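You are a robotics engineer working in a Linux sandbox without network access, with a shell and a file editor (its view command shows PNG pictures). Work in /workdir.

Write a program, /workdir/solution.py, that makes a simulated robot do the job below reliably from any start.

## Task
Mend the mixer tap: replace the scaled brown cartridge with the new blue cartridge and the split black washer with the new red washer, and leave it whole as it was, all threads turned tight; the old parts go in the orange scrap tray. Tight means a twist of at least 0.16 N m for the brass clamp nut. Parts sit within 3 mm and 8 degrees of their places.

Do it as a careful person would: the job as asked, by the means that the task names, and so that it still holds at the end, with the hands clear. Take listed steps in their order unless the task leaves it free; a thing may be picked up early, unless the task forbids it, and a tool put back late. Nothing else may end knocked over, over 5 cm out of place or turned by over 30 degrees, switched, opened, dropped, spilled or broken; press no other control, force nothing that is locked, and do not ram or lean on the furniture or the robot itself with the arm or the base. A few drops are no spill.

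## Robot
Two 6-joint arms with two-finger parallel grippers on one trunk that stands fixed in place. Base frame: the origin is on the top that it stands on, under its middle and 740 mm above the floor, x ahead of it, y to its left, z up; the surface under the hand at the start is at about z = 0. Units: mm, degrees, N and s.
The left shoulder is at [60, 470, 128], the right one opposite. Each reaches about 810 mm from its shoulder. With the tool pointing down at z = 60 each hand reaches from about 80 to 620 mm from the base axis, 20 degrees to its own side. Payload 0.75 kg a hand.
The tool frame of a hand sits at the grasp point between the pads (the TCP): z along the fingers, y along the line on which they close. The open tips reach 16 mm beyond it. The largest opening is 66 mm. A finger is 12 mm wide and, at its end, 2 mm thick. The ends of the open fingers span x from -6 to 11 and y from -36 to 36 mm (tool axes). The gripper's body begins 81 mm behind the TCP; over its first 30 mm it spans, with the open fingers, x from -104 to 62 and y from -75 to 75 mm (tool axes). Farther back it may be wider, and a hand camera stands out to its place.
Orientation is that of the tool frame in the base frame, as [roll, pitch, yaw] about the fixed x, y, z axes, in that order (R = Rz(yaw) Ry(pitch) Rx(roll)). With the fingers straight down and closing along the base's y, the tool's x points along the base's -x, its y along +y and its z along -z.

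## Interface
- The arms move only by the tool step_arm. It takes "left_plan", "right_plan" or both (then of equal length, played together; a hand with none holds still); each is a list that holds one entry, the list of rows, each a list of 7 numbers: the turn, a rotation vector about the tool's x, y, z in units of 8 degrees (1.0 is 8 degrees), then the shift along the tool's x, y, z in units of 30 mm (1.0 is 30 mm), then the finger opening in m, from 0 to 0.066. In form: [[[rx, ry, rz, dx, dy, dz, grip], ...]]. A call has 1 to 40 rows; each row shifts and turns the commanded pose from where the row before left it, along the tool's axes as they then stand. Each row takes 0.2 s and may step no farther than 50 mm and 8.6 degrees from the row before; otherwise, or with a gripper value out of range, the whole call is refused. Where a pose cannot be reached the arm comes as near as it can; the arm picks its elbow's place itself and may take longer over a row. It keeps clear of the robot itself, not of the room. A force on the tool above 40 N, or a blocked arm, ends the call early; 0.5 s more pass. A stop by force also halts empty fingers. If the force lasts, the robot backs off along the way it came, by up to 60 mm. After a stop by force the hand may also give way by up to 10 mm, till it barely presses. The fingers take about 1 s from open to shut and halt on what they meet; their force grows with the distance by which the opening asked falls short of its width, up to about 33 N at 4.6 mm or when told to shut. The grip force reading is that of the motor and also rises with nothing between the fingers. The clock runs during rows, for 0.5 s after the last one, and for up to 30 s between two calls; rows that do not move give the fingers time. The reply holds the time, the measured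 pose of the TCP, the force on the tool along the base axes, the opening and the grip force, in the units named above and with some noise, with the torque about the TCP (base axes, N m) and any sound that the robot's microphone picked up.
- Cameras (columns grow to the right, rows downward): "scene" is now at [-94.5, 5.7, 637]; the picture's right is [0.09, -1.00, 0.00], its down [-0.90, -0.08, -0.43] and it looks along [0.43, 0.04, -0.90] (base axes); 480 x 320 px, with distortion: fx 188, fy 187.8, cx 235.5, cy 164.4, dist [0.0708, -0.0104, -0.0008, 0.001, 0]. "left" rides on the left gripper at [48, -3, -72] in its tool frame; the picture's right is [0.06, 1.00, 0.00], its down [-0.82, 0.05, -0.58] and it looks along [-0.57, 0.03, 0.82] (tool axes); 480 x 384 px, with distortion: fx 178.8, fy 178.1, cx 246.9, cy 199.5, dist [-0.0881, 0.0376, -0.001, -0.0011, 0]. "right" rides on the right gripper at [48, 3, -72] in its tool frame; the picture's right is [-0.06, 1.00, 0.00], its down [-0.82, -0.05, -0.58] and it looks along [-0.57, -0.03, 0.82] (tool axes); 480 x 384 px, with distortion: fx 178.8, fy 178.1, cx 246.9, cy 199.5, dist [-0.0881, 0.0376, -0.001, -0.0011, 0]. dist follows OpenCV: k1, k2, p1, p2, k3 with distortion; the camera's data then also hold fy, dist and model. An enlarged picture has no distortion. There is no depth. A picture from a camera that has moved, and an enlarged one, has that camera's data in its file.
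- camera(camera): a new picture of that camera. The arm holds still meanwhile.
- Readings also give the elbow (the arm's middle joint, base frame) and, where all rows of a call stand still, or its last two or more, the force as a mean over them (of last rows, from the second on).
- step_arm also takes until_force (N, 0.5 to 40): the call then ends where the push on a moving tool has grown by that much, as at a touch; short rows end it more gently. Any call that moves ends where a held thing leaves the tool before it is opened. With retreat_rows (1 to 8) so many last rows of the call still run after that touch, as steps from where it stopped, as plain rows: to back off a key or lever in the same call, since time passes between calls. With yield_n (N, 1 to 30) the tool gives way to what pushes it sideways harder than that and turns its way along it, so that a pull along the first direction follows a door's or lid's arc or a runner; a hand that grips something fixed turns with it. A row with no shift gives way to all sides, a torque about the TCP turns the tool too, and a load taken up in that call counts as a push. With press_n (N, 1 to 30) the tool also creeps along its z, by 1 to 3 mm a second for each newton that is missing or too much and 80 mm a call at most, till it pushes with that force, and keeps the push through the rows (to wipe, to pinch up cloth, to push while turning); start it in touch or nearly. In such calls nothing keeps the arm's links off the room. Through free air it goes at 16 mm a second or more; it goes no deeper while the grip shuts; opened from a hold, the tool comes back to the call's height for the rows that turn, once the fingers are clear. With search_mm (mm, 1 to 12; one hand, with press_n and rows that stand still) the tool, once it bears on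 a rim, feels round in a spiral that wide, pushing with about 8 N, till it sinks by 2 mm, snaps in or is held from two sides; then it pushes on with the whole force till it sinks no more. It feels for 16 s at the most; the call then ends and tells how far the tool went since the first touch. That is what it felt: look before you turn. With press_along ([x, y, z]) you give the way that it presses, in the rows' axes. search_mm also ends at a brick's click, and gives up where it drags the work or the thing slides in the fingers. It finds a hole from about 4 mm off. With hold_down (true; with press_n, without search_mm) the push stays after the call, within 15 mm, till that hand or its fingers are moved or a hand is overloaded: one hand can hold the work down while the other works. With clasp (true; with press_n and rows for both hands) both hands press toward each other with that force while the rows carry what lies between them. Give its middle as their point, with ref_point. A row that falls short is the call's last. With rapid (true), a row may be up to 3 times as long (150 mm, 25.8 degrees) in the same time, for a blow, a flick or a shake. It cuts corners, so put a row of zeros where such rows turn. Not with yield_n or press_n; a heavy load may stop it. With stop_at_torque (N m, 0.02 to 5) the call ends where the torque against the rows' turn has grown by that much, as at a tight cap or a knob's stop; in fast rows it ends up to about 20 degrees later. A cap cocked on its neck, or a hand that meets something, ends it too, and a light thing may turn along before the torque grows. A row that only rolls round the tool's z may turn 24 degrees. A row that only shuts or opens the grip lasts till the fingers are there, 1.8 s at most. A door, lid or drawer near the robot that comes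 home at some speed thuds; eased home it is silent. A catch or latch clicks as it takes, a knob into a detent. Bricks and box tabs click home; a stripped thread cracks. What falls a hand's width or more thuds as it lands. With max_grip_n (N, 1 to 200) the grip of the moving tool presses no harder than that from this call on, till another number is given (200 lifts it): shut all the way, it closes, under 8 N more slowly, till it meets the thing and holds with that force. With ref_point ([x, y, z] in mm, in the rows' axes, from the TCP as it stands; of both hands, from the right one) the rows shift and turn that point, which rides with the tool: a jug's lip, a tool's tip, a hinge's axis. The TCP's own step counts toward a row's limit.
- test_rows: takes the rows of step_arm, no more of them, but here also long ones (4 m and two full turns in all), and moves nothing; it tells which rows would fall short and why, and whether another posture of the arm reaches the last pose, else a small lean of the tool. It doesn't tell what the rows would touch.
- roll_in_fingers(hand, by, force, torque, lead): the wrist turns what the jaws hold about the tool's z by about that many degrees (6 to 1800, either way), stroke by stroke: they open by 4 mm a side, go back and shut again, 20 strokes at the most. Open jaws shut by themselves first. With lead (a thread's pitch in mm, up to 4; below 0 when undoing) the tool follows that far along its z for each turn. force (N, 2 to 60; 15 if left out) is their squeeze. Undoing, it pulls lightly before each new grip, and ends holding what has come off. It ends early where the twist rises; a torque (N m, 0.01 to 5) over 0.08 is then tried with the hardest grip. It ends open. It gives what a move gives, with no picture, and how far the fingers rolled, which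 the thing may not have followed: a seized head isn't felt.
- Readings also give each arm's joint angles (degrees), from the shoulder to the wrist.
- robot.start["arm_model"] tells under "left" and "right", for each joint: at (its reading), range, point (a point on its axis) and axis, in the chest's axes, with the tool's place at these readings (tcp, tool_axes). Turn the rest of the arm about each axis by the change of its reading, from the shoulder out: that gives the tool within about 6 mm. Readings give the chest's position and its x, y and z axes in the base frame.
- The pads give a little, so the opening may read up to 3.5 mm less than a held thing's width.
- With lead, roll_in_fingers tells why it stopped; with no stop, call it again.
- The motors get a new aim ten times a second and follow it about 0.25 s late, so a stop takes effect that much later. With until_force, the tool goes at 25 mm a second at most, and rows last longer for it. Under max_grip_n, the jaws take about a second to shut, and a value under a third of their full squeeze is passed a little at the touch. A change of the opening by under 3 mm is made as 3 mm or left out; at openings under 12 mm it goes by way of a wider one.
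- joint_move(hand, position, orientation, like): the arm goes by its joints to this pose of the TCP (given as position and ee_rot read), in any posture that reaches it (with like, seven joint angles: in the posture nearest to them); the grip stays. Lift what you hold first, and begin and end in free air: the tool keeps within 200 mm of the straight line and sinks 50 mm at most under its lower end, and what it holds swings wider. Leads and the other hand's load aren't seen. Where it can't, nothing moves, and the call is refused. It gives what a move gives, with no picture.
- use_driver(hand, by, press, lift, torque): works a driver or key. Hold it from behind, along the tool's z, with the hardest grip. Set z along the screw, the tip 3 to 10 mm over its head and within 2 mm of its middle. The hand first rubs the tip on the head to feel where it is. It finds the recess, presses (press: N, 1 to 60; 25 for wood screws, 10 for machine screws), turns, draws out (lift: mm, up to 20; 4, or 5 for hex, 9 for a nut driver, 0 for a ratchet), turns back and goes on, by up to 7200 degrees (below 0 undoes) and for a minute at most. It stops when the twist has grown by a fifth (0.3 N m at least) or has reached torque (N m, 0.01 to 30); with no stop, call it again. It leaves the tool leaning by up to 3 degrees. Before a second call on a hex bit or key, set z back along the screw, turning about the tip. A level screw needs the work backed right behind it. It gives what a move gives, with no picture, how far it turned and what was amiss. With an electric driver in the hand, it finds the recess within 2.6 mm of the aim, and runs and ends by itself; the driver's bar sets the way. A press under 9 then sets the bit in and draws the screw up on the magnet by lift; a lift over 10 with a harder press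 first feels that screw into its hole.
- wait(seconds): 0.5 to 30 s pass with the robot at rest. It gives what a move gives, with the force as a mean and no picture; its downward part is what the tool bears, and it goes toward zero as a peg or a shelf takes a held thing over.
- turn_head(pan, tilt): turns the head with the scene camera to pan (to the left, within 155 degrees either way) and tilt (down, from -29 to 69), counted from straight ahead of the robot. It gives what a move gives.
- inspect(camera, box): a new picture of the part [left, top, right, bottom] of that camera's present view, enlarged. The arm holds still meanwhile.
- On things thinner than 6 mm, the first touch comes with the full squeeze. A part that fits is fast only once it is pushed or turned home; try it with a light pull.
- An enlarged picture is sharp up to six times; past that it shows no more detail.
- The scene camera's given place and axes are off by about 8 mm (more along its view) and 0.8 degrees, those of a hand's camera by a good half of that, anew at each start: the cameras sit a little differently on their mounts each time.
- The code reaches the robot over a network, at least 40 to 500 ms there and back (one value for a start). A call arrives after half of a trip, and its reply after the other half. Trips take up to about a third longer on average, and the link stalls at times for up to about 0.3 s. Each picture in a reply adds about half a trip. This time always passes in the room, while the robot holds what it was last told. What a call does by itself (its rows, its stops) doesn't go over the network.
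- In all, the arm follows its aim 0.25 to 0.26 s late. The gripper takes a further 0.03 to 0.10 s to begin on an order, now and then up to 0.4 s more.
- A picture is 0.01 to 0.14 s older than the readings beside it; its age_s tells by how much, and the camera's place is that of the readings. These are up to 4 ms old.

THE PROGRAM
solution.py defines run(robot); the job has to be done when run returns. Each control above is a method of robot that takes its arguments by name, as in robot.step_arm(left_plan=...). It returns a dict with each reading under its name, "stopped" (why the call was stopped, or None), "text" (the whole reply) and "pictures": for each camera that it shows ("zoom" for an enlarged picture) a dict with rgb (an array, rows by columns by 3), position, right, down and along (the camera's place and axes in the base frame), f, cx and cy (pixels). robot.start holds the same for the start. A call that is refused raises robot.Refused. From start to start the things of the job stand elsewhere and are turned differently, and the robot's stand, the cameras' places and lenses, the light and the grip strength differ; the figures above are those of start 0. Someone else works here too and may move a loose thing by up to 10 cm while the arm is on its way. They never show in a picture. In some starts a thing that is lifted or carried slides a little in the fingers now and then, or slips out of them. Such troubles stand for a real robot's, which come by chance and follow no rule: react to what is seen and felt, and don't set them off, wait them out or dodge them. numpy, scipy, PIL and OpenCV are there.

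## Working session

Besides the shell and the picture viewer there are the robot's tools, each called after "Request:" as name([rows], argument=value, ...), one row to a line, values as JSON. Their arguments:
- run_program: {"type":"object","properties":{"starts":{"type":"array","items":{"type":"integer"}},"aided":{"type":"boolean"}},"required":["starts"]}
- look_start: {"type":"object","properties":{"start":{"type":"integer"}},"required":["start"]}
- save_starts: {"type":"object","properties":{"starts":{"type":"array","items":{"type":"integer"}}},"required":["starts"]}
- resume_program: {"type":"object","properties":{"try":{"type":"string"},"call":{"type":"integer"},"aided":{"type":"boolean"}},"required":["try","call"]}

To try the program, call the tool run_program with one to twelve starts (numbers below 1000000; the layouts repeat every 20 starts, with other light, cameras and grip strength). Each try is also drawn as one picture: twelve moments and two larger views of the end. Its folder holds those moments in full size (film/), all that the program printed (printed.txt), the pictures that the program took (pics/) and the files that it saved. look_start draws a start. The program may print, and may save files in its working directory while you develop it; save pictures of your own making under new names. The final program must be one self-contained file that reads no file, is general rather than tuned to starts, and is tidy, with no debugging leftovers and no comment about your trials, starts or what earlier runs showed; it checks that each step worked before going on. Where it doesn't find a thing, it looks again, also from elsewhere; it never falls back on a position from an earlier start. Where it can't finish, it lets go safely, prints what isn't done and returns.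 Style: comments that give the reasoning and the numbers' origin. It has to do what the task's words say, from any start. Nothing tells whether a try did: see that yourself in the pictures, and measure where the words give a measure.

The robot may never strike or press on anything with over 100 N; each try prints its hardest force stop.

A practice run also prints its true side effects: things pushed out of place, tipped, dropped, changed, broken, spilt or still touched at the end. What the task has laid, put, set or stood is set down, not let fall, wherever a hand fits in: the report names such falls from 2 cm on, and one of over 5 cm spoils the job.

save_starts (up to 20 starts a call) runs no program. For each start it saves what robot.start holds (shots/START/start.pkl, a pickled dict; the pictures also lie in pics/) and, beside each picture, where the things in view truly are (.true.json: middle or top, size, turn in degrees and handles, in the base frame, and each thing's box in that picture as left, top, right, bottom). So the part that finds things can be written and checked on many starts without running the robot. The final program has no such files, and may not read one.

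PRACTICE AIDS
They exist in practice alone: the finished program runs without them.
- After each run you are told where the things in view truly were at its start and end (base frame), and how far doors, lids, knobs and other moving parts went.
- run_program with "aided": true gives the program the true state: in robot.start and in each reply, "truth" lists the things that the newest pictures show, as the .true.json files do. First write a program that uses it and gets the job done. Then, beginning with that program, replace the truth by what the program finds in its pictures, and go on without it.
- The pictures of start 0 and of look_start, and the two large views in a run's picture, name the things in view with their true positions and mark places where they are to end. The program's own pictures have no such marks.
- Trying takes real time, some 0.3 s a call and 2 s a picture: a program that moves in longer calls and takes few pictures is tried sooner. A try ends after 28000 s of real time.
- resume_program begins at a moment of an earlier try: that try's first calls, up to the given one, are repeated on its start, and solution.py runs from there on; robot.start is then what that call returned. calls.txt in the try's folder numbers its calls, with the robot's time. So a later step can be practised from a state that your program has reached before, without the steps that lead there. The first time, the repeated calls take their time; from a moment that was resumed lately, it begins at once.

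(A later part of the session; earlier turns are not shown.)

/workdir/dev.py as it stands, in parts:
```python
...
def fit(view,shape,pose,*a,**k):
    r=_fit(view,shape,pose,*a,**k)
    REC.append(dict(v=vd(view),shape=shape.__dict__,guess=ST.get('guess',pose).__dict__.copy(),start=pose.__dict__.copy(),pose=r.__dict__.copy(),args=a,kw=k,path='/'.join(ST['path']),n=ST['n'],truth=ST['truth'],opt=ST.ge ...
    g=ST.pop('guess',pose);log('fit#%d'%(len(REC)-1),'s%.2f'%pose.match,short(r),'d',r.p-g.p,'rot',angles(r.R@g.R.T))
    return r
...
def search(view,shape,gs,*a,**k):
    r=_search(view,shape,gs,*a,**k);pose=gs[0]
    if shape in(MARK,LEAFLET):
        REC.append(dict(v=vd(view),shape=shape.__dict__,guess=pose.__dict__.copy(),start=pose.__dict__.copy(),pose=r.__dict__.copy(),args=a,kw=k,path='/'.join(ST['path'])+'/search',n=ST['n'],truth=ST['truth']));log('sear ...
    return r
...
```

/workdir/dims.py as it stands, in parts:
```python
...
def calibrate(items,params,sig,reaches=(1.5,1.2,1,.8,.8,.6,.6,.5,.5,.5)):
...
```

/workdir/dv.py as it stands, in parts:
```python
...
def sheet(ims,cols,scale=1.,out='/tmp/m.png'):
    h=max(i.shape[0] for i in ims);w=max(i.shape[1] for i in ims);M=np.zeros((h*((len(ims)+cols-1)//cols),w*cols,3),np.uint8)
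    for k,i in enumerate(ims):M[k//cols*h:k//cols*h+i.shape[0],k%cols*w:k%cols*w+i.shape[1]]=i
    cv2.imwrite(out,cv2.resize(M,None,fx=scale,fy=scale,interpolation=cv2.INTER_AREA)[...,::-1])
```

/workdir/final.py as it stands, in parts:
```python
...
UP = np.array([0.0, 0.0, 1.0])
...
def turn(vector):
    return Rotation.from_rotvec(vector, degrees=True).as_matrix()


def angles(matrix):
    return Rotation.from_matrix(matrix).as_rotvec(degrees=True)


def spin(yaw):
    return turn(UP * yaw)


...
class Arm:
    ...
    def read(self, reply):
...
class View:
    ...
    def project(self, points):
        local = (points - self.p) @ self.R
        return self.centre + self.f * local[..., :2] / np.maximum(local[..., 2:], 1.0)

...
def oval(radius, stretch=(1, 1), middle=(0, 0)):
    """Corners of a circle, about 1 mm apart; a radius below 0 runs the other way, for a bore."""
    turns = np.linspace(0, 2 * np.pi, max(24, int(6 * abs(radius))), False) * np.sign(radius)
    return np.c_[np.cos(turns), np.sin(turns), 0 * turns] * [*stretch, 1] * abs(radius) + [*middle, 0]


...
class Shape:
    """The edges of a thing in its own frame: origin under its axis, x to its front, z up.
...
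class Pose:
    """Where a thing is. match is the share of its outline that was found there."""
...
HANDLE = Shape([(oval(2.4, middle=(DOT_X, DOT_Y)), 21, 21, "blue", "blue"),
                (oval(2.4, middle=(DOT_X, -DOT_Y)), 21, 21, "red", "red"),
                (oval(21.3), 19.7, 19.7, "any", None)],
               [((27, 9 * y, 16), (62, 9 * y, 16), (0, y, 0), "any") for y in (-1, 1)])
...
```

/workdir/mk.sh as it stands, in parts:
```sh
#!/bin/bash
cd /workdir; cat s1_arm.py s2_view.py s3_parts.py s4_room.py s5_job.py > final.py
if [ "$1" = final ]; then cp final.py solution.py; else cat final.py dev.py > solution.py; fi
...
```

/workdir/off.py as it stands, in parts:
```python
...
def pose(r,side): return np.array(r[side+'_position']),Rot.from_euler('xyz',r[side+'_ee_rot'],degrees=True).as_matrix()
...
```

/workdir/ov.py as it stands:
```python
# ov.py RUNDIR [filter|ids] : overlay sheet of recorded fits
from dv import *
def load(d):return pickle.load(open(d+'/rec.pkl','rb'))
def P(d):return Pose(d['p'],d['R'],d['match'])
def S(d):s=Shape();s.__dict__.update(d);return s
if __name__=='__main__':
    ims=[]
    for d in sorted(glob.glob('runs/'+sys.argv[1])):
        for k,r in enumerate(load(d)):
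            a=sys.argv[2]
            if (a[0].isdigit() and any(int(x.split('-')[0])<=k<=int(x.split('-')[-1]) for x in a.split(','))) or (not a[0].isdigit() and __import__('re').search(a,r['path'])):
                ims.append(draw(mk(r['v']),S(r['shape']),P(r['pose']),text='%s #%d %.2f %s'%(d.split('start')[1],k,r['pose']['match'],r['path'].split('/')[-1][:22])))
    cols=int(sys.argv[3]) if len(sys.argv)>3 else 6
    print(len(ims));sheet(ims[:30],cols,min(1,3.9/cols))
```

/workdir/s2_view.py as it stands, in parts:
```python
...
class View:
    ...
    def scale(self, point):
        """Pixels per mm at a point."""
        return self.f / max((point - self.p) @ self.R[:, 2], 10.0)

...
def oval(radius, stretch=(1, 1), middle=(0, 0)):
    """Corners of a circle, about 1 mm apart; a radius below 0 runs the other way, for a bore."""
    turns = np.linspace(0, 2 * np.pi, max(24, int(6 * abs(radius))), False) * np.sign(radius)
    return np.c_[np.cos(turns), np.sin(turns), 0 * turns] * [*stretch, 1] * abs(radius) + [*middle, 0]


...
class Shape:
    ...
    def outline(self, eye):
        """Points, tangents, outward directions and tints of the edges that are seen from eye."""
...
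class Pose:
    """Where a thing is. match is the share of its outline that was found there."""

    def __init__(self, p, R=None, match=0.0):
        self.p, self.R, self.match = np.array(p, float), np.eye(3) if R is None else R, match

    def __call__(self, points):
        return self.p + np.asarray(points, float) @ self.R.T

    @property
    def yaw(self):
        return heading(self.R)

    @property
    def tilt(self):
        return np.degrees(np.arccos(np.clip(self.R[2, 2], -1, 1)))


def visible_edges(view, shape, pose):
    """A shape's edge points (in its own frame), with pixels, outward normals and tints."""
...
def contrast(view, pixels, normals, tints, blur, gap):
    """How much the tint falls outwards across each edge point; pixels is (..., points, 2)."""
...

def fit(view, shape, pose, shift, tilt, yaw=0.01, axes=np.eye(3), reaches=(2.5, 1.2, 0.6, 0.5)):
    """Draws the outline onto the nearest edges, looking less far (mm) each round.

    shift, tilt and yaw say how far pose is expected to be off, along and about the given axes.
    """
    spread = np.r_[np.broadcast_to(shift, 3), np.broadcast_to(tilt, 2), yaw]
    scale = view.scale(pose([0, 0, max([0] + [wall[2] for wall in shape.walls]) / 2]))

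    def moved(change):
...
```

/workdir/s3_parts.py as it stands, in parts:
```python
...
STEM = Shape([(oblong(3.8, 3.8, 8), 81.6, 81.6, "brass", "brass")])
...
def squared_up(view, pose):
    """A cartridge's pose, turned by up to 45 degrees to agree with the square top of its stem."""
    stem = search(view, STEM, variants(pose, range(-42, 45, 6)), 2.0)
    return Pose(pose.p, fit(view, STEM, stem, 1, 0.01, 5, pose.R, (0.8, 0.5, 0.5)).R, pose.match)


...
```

View /tmp/m.png

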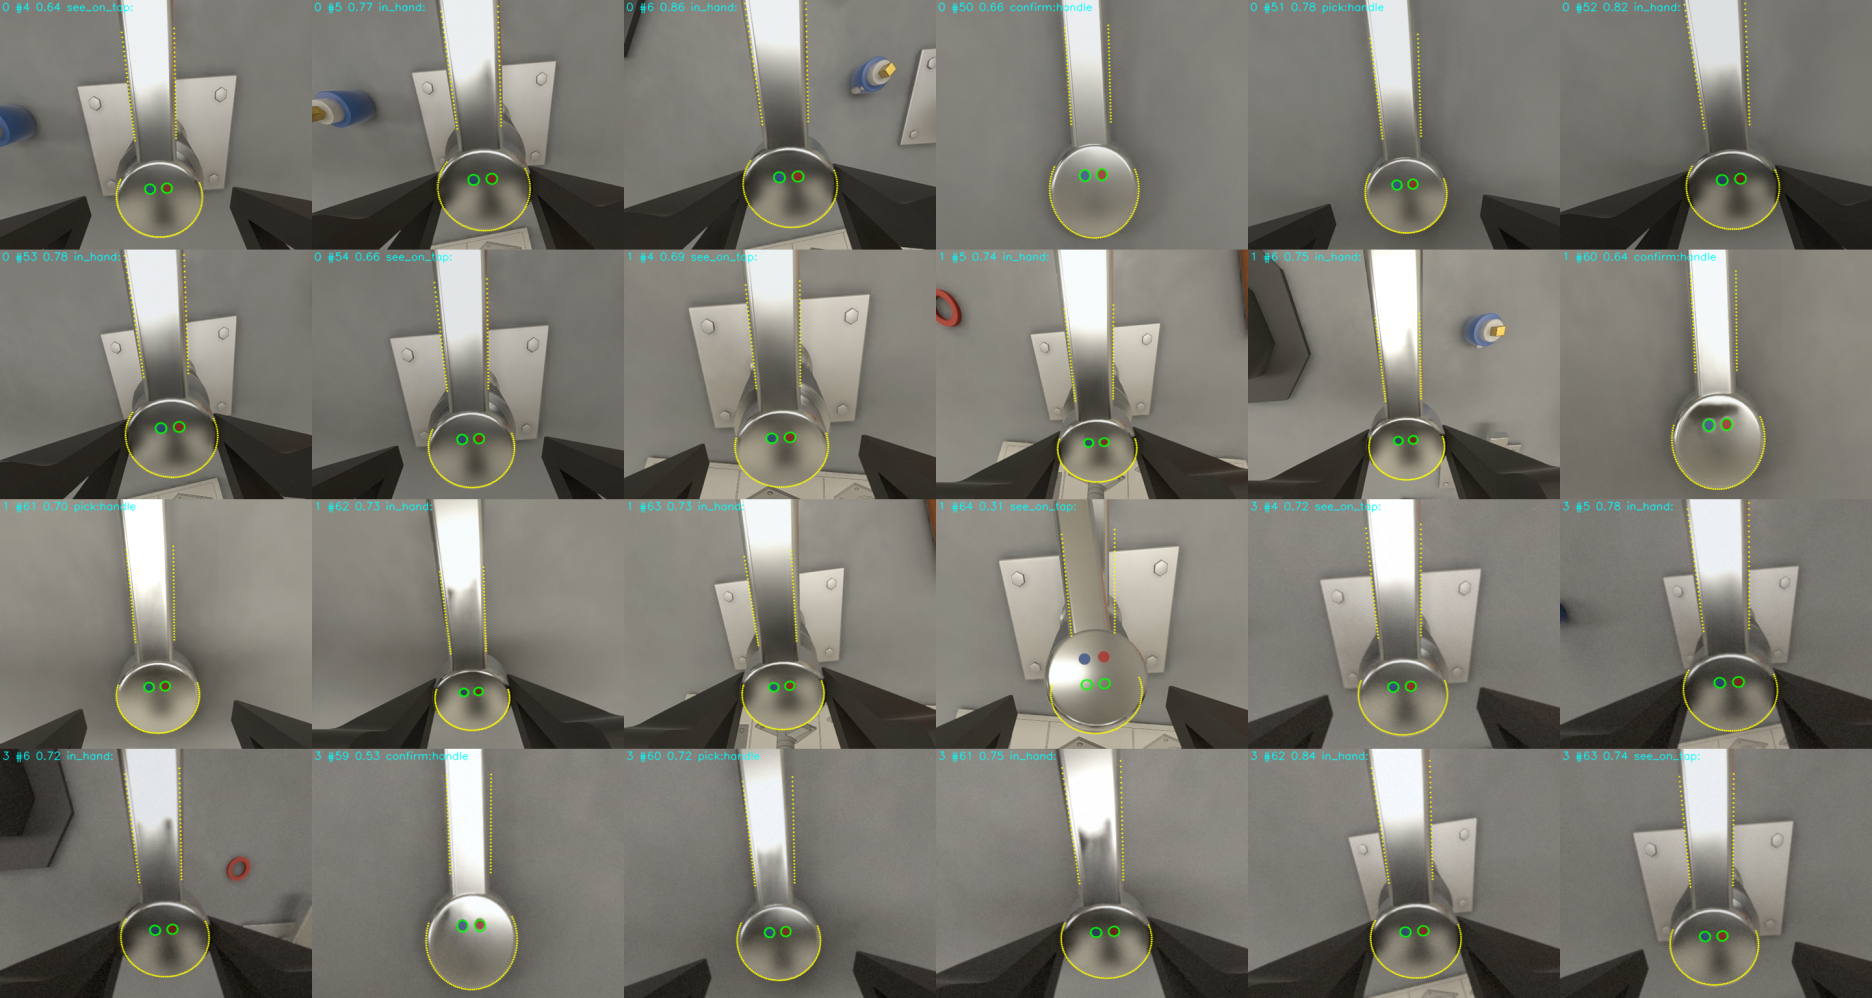

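```bash
cd /workdir && cat > /tmp/t1.py <<'E'
import sys;sys.path.insert(0,'/workdir')
from dims import *
I=np.eye(3);items=[]
def hnd(r,rz,d,dx,dy,w0,w1,z0,z1):return Shape([(oval(d,middle=(dx,dy)),21,21,'blue','blue'),(oval(d,middle=(dx,-dy)),21,21,'red','red'),(oval(r),rz,rz,'any',None)],[((27,w0*y,z0),(62,w1*y,z1),(0,y,0),'any') for y in(-1,1)])
D=Shape(HANDLE.walls[:2]);ims=[]
for s,ks in((0,(4,50,51,54,52)),(1,(4,60,61)),(3,(4,59,60,63,61))):
    rec=load('runs/029_start%d'%s)
    for k in ks:
        v=mk(rec[k]['v']);p=P(rec[k]['pose']);p=Pose(p.p,spin(p.yaw));p=fit(v,D,search(v,D,[p],4),(3,3,3),.01,3);print(s,k,p.p,p.yaw)
        items.append((v,hnd,p,np.array([2,2,2,.3,.3,2]),I))
        if k in (4,51,60,61) and s!=1:
            X,Y=np.meshgrid(np.arange(-26,90,.125),np.arange(26,-26,-.125));px=v.project(p(np.dstack([X,Y,X*0+17]))).astype(np.float32)
            im=np.uint8((cv2.remap(v.rgb,px[...,0],px[...,1],cv2.INTER_CUBIC).clip(0,255)/255)**.7*255);im[8::40]=im[8::40]//2+np.uint8([0,100,0]);im[:,48::80]=im[:,48::80]//2+np.uint8([0,100,0]);ims.append(im)
calibrate(items,dict(r=21.3,rz=19.7,d=2.4,dx=7.2,dy=4,w0=7.6,w1=7.5,z0=16,z1=16),dict(z0=5,z1=5,dy=.01),reaches=(.8,.8,.6,.6,.5,.5,.5))
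sheet(ims,2,1)
E
python3 /tmp/t1.py
```

```text
0 4 [232.03  -2.80 130.86] 179.4819657529394
0 50 [ 258.05 -239.50    0.66] 179.6399481507835
0 51 [ 258.63 -240.05   -0.77] 179.65217682061916
0 54 [231.76  -2.87 131.15] 178.37676422335574
0 52 [ 259.97 -239.18   28.82] -179.96318306242867
1 4 [325.47 -93.64 135.20] 179.05112930995196
1 60 [ 122.89 -229.08    3.12] 178.5839139949835
1 61 [ 125.26 -229.42    0.48] 178.16558104716114
3 4 [326.69 -45.42 133.24] -179.2922727816117
3 59 [ 178.85 -248.96   -0.96] 179.52448727697222
3 60 [ 176.67 -249.99   -0.35] -179.56394890267265
3 63 [326.35 -45.89 133.66] 179.59349425316222
3 61 [ 178.17 -251.59   28.22] -179.15800990292811
{'r': 21.33, 'rz': 19.93, 'd': 2.32, 'dx': 7.41, 'dy': 4.0, 'w0': 7.44, 'w1': 7.33, 'z0': 17.98, 'z1': 17.76}
0 0.67 [ 0.23 -0.09 -0.33 -0.02  0.03  0.51]
1 0.85 [ 0.17  0.04  0.13 -0.01  0.01  1.08]
2 0.80 [ 0.23  0.11  0.08  0.00 -0.00  0.91]
3 0.66 [ 0.21 -0.12 -0.14 -0.02  0.02  0.47]
4 0.90 [-0.06  0.08  0.67 -0.00 -0.02 -0.25]
5 0.78 [ 0.05 -0.16  0.32 -0.01  0.01 -0.53]
6 0.86 [ 0.22  0.12 -0.11 -0.00 -0.00  1.20]
7 0.69 [0.03 0.22 0.41 0.01 0.01 0.74]
8 0.74 [ 0.21 -0.05 -0.05 -0.00  0.01 -0.38]
9 0.77 [ 0.09  0.04  0.20  0.00 -0.01  1.53]
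10 0.91 [ 0.30  0.12  0.03  0.01 -0.03  1.20]
11 0.77 [ 0.27 -0.07 -0.33 -0.00  0.02 -0.53]
12 0.55 [ 0.38 -0.13 -0.22 -0.01 -0.02 -0.32]
```

View /tmp/m.png

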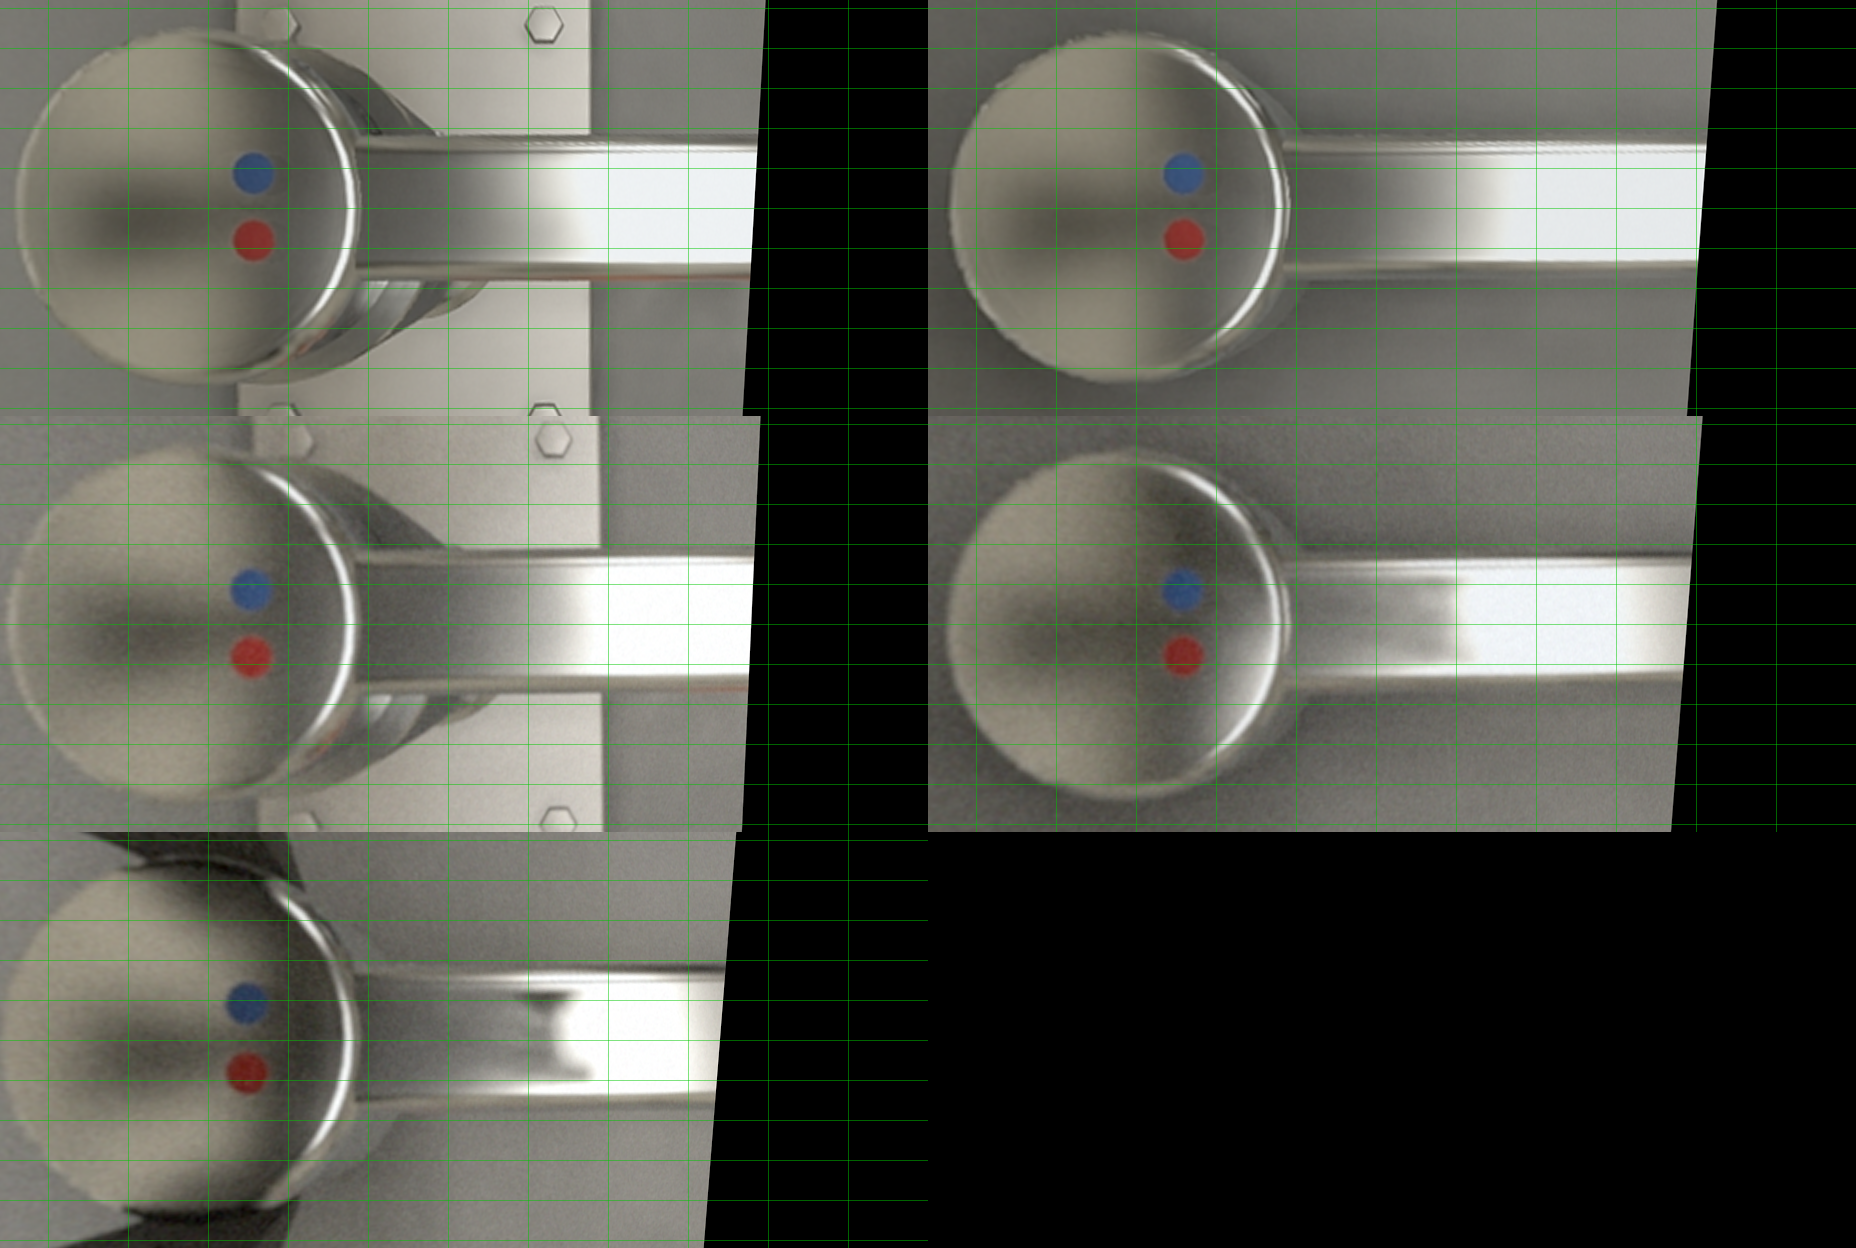

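```bash
cd /workdir && python3 - <<'E'
s=open('s2_view.py').read()
s=s.replace("max(24, int(6 * abs(radius)))","max(48, int(6 * abs(radius)))")
s=s.replace('''    @property
    def yaw(self):''','''    def plumb(self, z):
        """The upright pose whose axis meets this one's at the height z."""
        return Pose(self([0, 0, z]) - UP * z, spin(self.yaw), self.match)

    @property
    def yaw(self):''')
open('s2_view.py','w').write(s)
E
cat > /tmp/t1.py <<'E'
import sys;sys.path.insert(0,'/workdir')
from dims import *
for d in (2.3,2.35,2.4,2.45):
  D=Shape([(oval(d,middle=(7.4,4)),21,21,'blue','blue'),(oval(d,middle=(7.4,-4)),21,21,'red','red')]);out=[]
  for run,ks in(('026_start0',(4,5)),('027_start0',(4,5,6)),('029_start0',(4,51,54,52)),('029_start1',(4,61,62)),('029_start3',(4,60,63,61))):
    rec=load('runs/'+run)
    for k in ks:
        v=mk(rec[k]['v']);p=P(rec[k]['pose']);p=Pose(p.p,spin(p.yaw));p=fit(v,D,search(v,D,[p],4),(3,3,3),.01,3);q=fit(v,D,p,(4,4,4),(1,12),3,p.R,(.6,.5,.5))
        out.append((v.scale(p.p+UP*21),p.p[2],angles(p.R.T@q.R)[1],q.match))
  print(d);print(np.array(out).T)
E
python3 /tmp/t1.py
```

```text
2.3
[[  8.20   7.98   8.24   6.47   6.81   3.14   2.96   3.14   3.39   3.33   2.97   2.74   3.22   3.01   3.22   3.24]
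 [134.48 156.44 134.10 155.79 190.76 131.90   0.07 132.14  29.58 135.53   0.57  31.11 134.11   0.25 134.54  28.73]
 [  7.60   6.60   6.71   4.37   3.49   1.67   1.87   1.48   1.03  -0.49  -1.42  -3.20   1.37   0.96   1.81  -1.50]
 [  1.00   1.00   1.00   1.00   1.00   1.00   1.00   1.00   1.00   1.00   1.00   0.99   1.00   1.00   1.00   1.00]]
2.35
[[  8.13   7.91   8.17   6.42   6.75   3.12   2.94   3.12   3.36   3.31   2.95   2.72   3.20   3.00   3.20   3.21]
 [133.66 155.80 133.27 155.17 190.07 131.28  -0.61 131.50  29.08 134.93  -0.02  30.58 133.49  -0.35 133.96  28.21]
 [  5.28   4.71   4.58   2.60   1.77  -0.02   0.61  -0.19  -0.70  -2.16  -3.04  -4.13  -0.24  -0.30   0.22  -2.83]
 [  1.00   1.00   1.00   1.00   1.00   1.00   1.00   1.00   1.00   1.00   1.00   0.97   1.00   1.00   1.00   0.99]]
2.4
[[  8.06   7.85   8.10   6.37   6.69   3.10   2.92   3.10   3.34   3.30   2.94   2.70   3.18   2.98   3.18   3.19]
 [132.84 155.15 132.45 154.57 189.37 130.64  -1.30 130.89  28.56 134.33  -0.54  30.06 132.90  -0.92 133.37  27.68]
 [  2.71   2.47   2.07   0.53  -0.27  -1.75  -0.95  -1.88  -2.37  -3.61  -4.55  -4.98  -1.91  -1.78  -1.43  -4.03]
 [  1.00   1.00   1.00   1.00   1.00   1.00   1.00   1.00   1.00   1.00   1.00   0.92   1.00   1.00   1.00   0.99]]
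2.45
[[  7.99   7.79   8.03   6.32   6.63   3.08   2.91   3.08   3.32   3.28   2.93   2.68   3.16   2.96   3.16   3.17]
 [132.06 154.51 131.66 153.98 188.72 129.99  -1.90 130.26  28.01 133.75  -1.02  29.47 132.30  -1.54 132.72  27.16]
 [ -0.07   0.05  -0.79  -1.64  -2.52  -3.26  -2.59  -3.40  -3.86  -4.89  -5.88  -5.67  -3.41  -3.27  -2.90  -5.03]
 [  1.00   1.00   1.00   1.00   1.00   1.00   1.00   1.00   1.00   1.00   1.00   0.89   1.00   1.00   1.00   0.94]]
```

```bash
cd /workdir && python3 - <<'E'
s=open('s2_view.py').read()
a=s.index('def fit(')
s=s[:a]+'''def fit(view, shape, pose, shift, tilt, yaw=0.01, about=None, reaches=(2.5, 1.2, 0.6, 0.5)):
    """Draws the outline onto the nearest edges, looking less far (mm) each round.

    shift, tilt and yaw say how far pose is expected to be off, in the frame `about`. A seventh
    unknown is by how many pixels the blur of the picture makes a tinted thing look larger.
    """
    spread = np.r_[np.broadcast_to(shift, 3), np.broadcast_to(tilt, 2), yaw, 0.7]
    middle = pose(shape.outline((view.p - pose.p) @ pose.R)[0].mean(0))
    about, scale = about or Pose(middle), view.scale(middle)

    def moved(change):
        swing = turn(about.R @ (change * spread)[3:6])
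        return Pose(about((change * spread)[:3]) + swing @ (pose.p - about.p), swing @ pose.R)

    change, match = np.zeros(7), 0.0
    for reach in reaches:
        points, pixels, normals, tints = visible_edges(view, shape, moved(change))
        span = max(reach * scale, 2.0)
        steps = np.arange(-span - 0.5, span + 0.75, 0.5)
        fall = contrast(view, pixels + steps[:, None, None] * normals, normals, tints, 0.6, 1.2)
        peak = np.clip((fall * (1 - 0.4 * (steps[:, None] / span) ** 2)).argmax(0), 1, len(steps) - 2)
        before, top, after = (fall[peak + k, np.arange(len(points))] for k in (-1, 0, 1))
        offset = steps[peak] + np.clip(0.25 * (before - after)
                                       / np.minimum(before - 2 * top + after, -1e-6), -1, 1)
        clear = (top > 0.02) & (np.abs(offset) < span)
        if clear.sum() < 10:
            return Pose(pose.p, pose.R)
        edge, weight = (pixels + offset[:, None] * normals)[clear], np.minimum(top[clear] / 0.08, 1)
        soft, bloat = max(0.7, span / 4), spread[6] * (tints[clear] != "any")

        def misfit(trial):
            return ((view.project(moved(trial)(points[clear])) - edge) * normals[clear]).sum(1) + trial[6] * bloat

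        def cost(trial):
            off = misfit(trial)
            return np.r_[np.sign(off) * soft * np.sqrt(weight * np.log1p((off / soft) ** 2)), 2 * trial]

        change = least_squares(cost, change, method="lm", xtol=1e-4, ftol=1e-4).x
        match = (np.abs(misfit(change)) < max(1.0, 0.3 * scale)).sum() / len(points)
    result = moved(change)
    result.match = match;result.bloat=change[6]*spread[6]
    return result

'''
open('s2_view.py','w').write(s)
s=open('s3_parts.py').read()
s=s.replace("fit(view, STEM, stem, 1, 0.01, 5, pose.R, (0.8, 0.5, 0.5))","fit(view, STEM, stem, 1, 0.01, 5, pose, (0.8, 0.5, 0.5))")
open('s3_parts.py','w').write(s)
E
sed -i 's/3,p.R,(.6/3,Pose(p.p+UP*21,p.R),(.6/; s/q.match))/q.bloat))/; s/(2.3,2.35,2.4,2.45)/(2.4,2.45,2.5)/' /tmp/t1.py; python3 /tmp/t1.py
```

```text
2.4
[[  8.00   7.79   8.05   6.34   6.65   3.11   2.93   3.12   3.36   3.34   2.98   2.77   3.20   2.99   3.20   3.26]
 [132.15 154.54 131.84 154.25 188.91 131.18  -0.98 131.43  29.05 135.67   1.05  31.95 133.51  -0.36 133.95  29.12]
 [  0.31   0.20  -0.43  -1.08  -3.46  -0.47  -0.79  -0.71  -1.25  -0.73  -0.70  -1.13  -0.84  -1.19   0.15  -0.27]
 [  0.36   0.36   0.35   0.20   0.42  -0.15  -0.03  -0.13  -0.13  -0.30  -0.34  -0.53  -0.13  -0.09  -0.16  -0.43]]
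2.45
[[  7.99   7.78   8.04   6.34   6.64   3.11   2.93   3.11   3.36   3.34   2.98   2.76   3.20   2.99   3.20   3.25]
 [132.04 154.47 131.74 154.19 188.81 131.05  -0.96 131.36  29.03 135.58   0.94  31.77 133.47  -0.51 133.79  29.06]
 [ -0.39  -0.29  -1.13  -1.33  -4.00  -0.70  -1.26  -0.73  -1.65  -0.75  -0.85  -1.50  -0.97  -1.76  -0.03  -0.42]
 [  0.04   0.05   0.03  -0.06   0.17  -0.27  -0.16  -0.27  -0.28  -0.45  -0.48  -0.63  -0.28  -0.21  -0.28  -0.56]]
2.5
[[  7.98   7.77   8.03   6.33   6.63   3.11   2.93   3.11   3.35   3.33   2.98   2.75   3.20   2.99   3.19   3.25]
 [131.95 154.39 131.63 154.11 188.71 131.07  -1.01 131.30  28.89 135.52   0.93  31.61 133.36  -0.57 133.73  28.98]
 [ -1.00  -0.84  -1.71  -1.93  -4.41  -1.01  -1.89  -1.29  -1.90  -1.02  -1.36  -1.74  -1.36  -2.36  -0.62  -0.90]
 [ -0.28  -0.25  -0.28  -0.30  -0.11  -0.39  -0.29  -0.38  -0.39  -0.59  -0.62  -0.73  -0.38  -0.33  -0.41  -0.68]]
```

```bash
cd /workdir && ls && wc -l s*.py dev.py && cat mk.sh && cat s1_arm.py
```

```text
__pycache__
a2.py
b1.py
b2.py
b3.py
body.py
dev.py
devlog.py
dims.py
dv.py
final.py
lib1.py
mk.sh
mont.py
off.py
old
ov.py
pics
pre.py
runs
s1_arm.py
s2_view.py
s3_parts.py
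s4_room.py
s5_job.py
shots
sl.sh
solution.py
start0
   240 s1_arm.py
   279 s2_view.py
   104 s3_parts.py
    67 s4_room.py
   548 s5_job.py
  1320 solution.py
    88 dev.py
  2646 total
#!/bin/bash
cd /workdir; cat s1_arm.py s2_view.py s3_parts.py s4_room.py s5_job.py > final.py
if [ "$1" = final ]; then cp final.py solution.py; else cat final.py dev.py > solution.py; fi
python3 -m py_compile solution.py && python3 -m pyflakes final.py 2>/dev/null; true
import cv2
import numpy as np
from scipy.ndimage import map_coordinates
from scipy.optimize import least_squares
from scipy.spatial import cKDTree
from scipy.spatial.transform import Rotation

# Lengths are in mm, angles in degrees, forces in N and torques in N m throughout.
UP = np.array([0.0, 0.0, 1.0])
FINGERS_DOWN = np.diag([-1.0, 1.0, -1.0])
TIP = 16.0                                    # the fingertips reach this far beyond the TCP
PAD_X = 4.0                                   # the middle of the fingertips along the tool's x
WIDE = 66.0                                   # largest opening


class Trouble(Exception):
    """A step did not work."""


class Lost(Trouble):
    """What the hand held is no longer in it."""


def turn(vector):
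    return Rotation.from_rotvec(vector, degrees=True).as_matrix()


def angles(matrix):
    return Rotation.from_matrix(matrix).as_rotvec(degrees=True)


def spin(yaw):
    return turn(UP * yaw)


def upright(yaw):
    """Tool axes with the fingers straight down, turned by yaw about the vertical."""
    return spin(yaw) @ FINGERS_DOWN


def heading(matrix):
    return np.degrees(np.arctan2(matrix[1, 0] - matrix[0, 1], matrix[0, 0] + matrix[1, 1]))


def wrap(angle):
    return (angle + 180.0) % 360.0 - 180.0


def at_height(point, z):
    return np.array([point[0], point[1], z], float)


# ---------------------------------------------------------------------------------------------
# The arms
# ---------------------------------------------------------------------------------------------

class Arm:
    """One arm, steered in joint space so that its friction and softness can be allowed for.

    Places are kept as the motors read them, which is repeatable to about 0.5 mm. The axes of the
    hand are corrected by `skew` (offsets of the three wrist joints) and the camera's seat on the
    hand by `eye_R` and `eye_p`; all are measured with the hand camera before the work begins.
    """

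    JOINTS = [0, 1, 3, 4, 5, 6]               # the readings list a seventh joint that never moves
    PLAY = np.array([0.2, 0.78, 0.28, 0.17, 0.22, 0.25])   # by which friction makes a joint trail
    STIFFNESS = np.array([43.0, 265.0, 227.0, 10.0, 37.0, 10.0])   # of the joints, N m per radian
    NEAR_ENOUGH = np.array([0.03, 0.03, 0.04, 0.1, 0.1, 0.15])     # about 0.3 mm at the fingertips
    HAND = 200.0                              # from the wrist to the TCP
    STRETCH = 597.0                           # shoulder to wrist; the arm is straight at 606
    ROLL_LIMIT = 168.0                        # the last joint ends at 175

    def __init__(self, robot, side):
        self.robot, self.side = robot, side
        start = robot.start
        model, chest = start["arm_model"][side], np.array(start["chest position"])
        self.model_q = np.array(model["at"])[self.JOINTS]
        self.points = np.array(model["point"])[self.JOINTS] + chest
        self.axes = np.array(model["axis"])[self.JOINTS]
        self.axes /= np.linalg.norm(self.axes, axis=1)[:, None]
        self.model_p = np.array(model["tcp"]) + chest
        self.model_R = Rotation.from_matrix(np.array(model["tool_axes"]).T).as_matrix()
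        self.shoulder = self.points[1]
        self.way = self.axes[0][2]            # the left arm counts its turns the other way round
        self.skew = np.zeros(6)
        self.read(start)
        self.aim = self.q.copy()              # the joint command, as far as it can be known
        self.grip = WIDE
        self.holding = None
        self.lens = start["pictures"][side]
        self.lens_R = self.read_R.T @ camera_axes(self.lens)
        self.lens_p = self.read_R.T @ (np.array(self.lens["position"]) - self.p)
        self.eye_R, self.eye_p = self.lens_R, self.lens_p

    def chain(self, q):
        """TCP, tool axes and Jacobian (per degree) at the joint readings q."""
        R, shift, axes, points = np.eye(3), np.zeros(3), [], []
        for step, axis, point in zip(turn(self.axes * (q - self.model_q)[:, None]),
                                     self.axes, self.points):
            axes.append(R @ axis)
            points.append(R @ point + shift)
            shift = shift + R @ (point - step @ point)
            R = R @ step
        p, axes = R @ self.model_p + shift, np.array(axes)
        return p, R @ self.model_R, np.r_[np.radians(np.cross(axes, p - np.array(points))).T, axes.T]

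    def joints_for(self, p, R, q, skew):
        for _ in range(40):
            here, _, jacobian = self.chain(q)
            error = np.r_[p - here, angles(R @ self.chain(q + skew)[1].T)]
            if np.abs(error).max() < 0.005:
                break
            step = np.linalg.solve(jacobian, error)
            q = q + step * min(1.0, 15.0 / np.abs(step).max())
        return np.r_[q[:5], wrap(q[5])]

    def note_pose(self, p, read_R, rough_q):
        self.p, self.read_R = p, read_R
        self.q = self.joints_for(p, read_R, rough_q, 0.0)
        self.R = self.chain(self.q + self.skew)[1]
        self.yaw = heading(self.R @ FINGERS_DOWN)

    def read(self, reply):
        side = self.side
        self.note_pose(np.array(reply[side + "_position"], float),
                       Rotation.from_euler("xyz", reply[side + "_ee_rot"], degrees=True).as_matrix(),
                       np.array(reply[side + "_joint angles"], float)[self.JOINTS])
        self.force = np.array(reply[side + "_force"], float)
        self.twist = reply[side + "_moment"][2]
        self.opening = reply[side + "_opening"]
        self.stopped, self.text = reply["stopped"], reply["text"]

    def overreach(self, p, R=FINGERS_DOWN):
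        """By how much the wrist would have to lie too far from the shoulder (below 0: in reach)."""
        axis = (self.read_R @ self.R.T @ R)[:, 2]
        return np.linalg.norm(p - self.HAND * axis - self.shoulder) - self.STRETCH

    def in_reach(self, p, R):
        """R, leant away from the shoulder by as little as it takes to reach p."""
        across = np.cross(p - self.shoulder, UP)
        step = turn(0.25 * across / np.linalg.norm(across))
        for _ in range(160):
            if self.overreach(p, R) <= 0:
                return R
            R = step @ R
        raise Trouble("a place is out of the %s arm's reach" % self.side)

    def roll_at(self, p, yaw):
        """Reading of the last joint with the fingers down over p, turned by yaw."""
        bearing = np.degrees(np.arctan2(p[1] - self.shoulder[1], p[0] - self.shoulder[0]))
        return wrap((bearing - yaw) * self.way - self.skew[5])

    def send(self, rows, **options):
        """Plays rows; a stop leaves the command where the arm has got to."""
        while rows:
            self.read(self.robot.step_arm(**{self.side + "_plan": [rows[:40]]}, **options))
            rows = rows[40:]
            if self.stopped:
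                self.aim = self.q.copy()
                break
        if self.holding and self.opening < self.holding.least_width:
            self.holding = None
            raise Lost("it left the fingers")

    def rows_to(self, q, pace):
        """Rows along the straight line from the present command to the joint command q."""
        (p, R, _), (end, end_R, _) = self.chain(self.aim), self.chain(q)
        # The hand turns the way that the last joint's range allows, which may be the long way.
        rough = (q[0] - self.aim[0] - q[5] + self.aim[5]) * self.way
        swing = rough + wrap(heading(end_R @ R.T) - rough)
        lean, first = angles(spin(-swing) @ end_R @ R.T), R
        count = int(max(np.linalg.norm(end - p) / pace, (abs(swing) + np.linalg.norm(lean)) / 8)) + 1
        rows = []
        for k in range(1, count + 1):
            next_R = spin(swing * k / count) @ turn(lean * k / count) @ first
            rows.append([*(angles(R.T @ next_R) / 8), *(R.T @ (end - p) / count / 30),
                         self.grip / 1000])
            R = next_R
        return [[float(value) for value in row] for row in rows]

    def still(self, count):
        return [[0.0] * 6 + [self.grip / 1000]] * count

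    def move(self, p, yaw=None, pace=30.0, push=None, dare=0.85, **options):
        """One straight move, pace mm a row. yaw is a heading or a full set of tool axes.

        Each joint that has to turn is commanded further by its play. With push (the hand touches
        something) it is also commanded further by what that downward force bends it, so that the
        hand presses straight and does not tip.
        """
        p = np.array(p, float)
        yaw = self.yaw if yaw is None else yaw
        R = self.in_reach(p, upright(yaw) if np.ndim(yaw) == 0 else yaw)
        before = self.q
        seed = np.r_[before[:5], before[5] + wrap(self.yaw - heading(R @ FINGERS_DOWN)) * self.way]
        goal = self.joints_for(p, R, seed, self.skew)
        jacobian = self.chain(goal)[2]
        lag = np.clip(self.aim - before, -self.PLAY, self.PLAY)
        rate = np.linalg.solve(jacobian, np.r_[p - self.p, angles(R @ self.R.T)])
        rate[5] = goal[5] - before[5]
        way = np.sign(rate)
        needed = np.maximum(np.abs(goal - before), np.abs(rate)) > self.NEAR_ENOUGH
        aim = np.where(needed, goal + way * np.maximum(way * lag, dare * self.PLAY), before + lag)
        if push:
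            aim = aim - np.degrees(np.degrees(jacobian[2]) / 1000 * push / self.STIFFNESS)
        rows = self.rows_to(aim, pace) + self.still(0 if push is None else 1)
        self.aim = aim
        self.send(rows, **options)
        if push is None and not self.stopped:
            # In free air whatever exceeds the play is sag, so the believed command drops it.
            gone = self.q - before
            sliding = (np.abs(gone) > 0.4 * self.PLAY) & (gone * way > 0)
            self.aim = self.q + np.where(sliding, way * self.PLAY,
                                         np.clip(aim - self.q, -self.PLAY, self.PLAY))

    def settle(self, p, yaw=None, within=0.6, pace=30.0):
        """Moves until the hand is that near p sideways; the height may be off 2.5 times as much."""
        yaw = self.yaw if yaw is None else yaw
        R = self.in_reach(p, upright(yaw) if np.ndim(yaw) == 0 else yaw)
        for attempt in range(10):
            off = np.abs((self.p - p) * [1, 1, 0.4]).max()
            if off < within and np.abs(angles(R @ self.R.T)).max() < 0.3 + within / 3:
                return
            self.move(p, R, pace, dare=0.85 if attempt == 0 else 0.55)

    def fingers(self, opening, force=None):
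        """Opens or shuts. The command first comes back to where the hand is, or it would creep on."""
        rows = self.rows_to(self.q, 10.0)
        self.aim, self.grip = self.q.copy(), opening
        self.send(rows + self.still(2), **({} if force is None else {"max_grip_n": force}))

    def look(self, points=None):
        """An enlarged picture of these points, or the camera's whole view."""
        box = frame(self.lens, self.R @ self.eye_R, self.p + self.R @ self.eye_p, points)
        picture = self.robot.inspect(camera=self.side, box=box)["pictures"]["zoom"]
        read_R = camera_axes(picture) @ self.lens_R.T   # the picture tells where the hand is by now
        self.note_pose(np.array(picture["position"]) - read_R @ self.lens_p, read_R, self.q)
        return View(picture, self.R @ self.eye_R, self.p + self.R @ self.eye_p, self)
```

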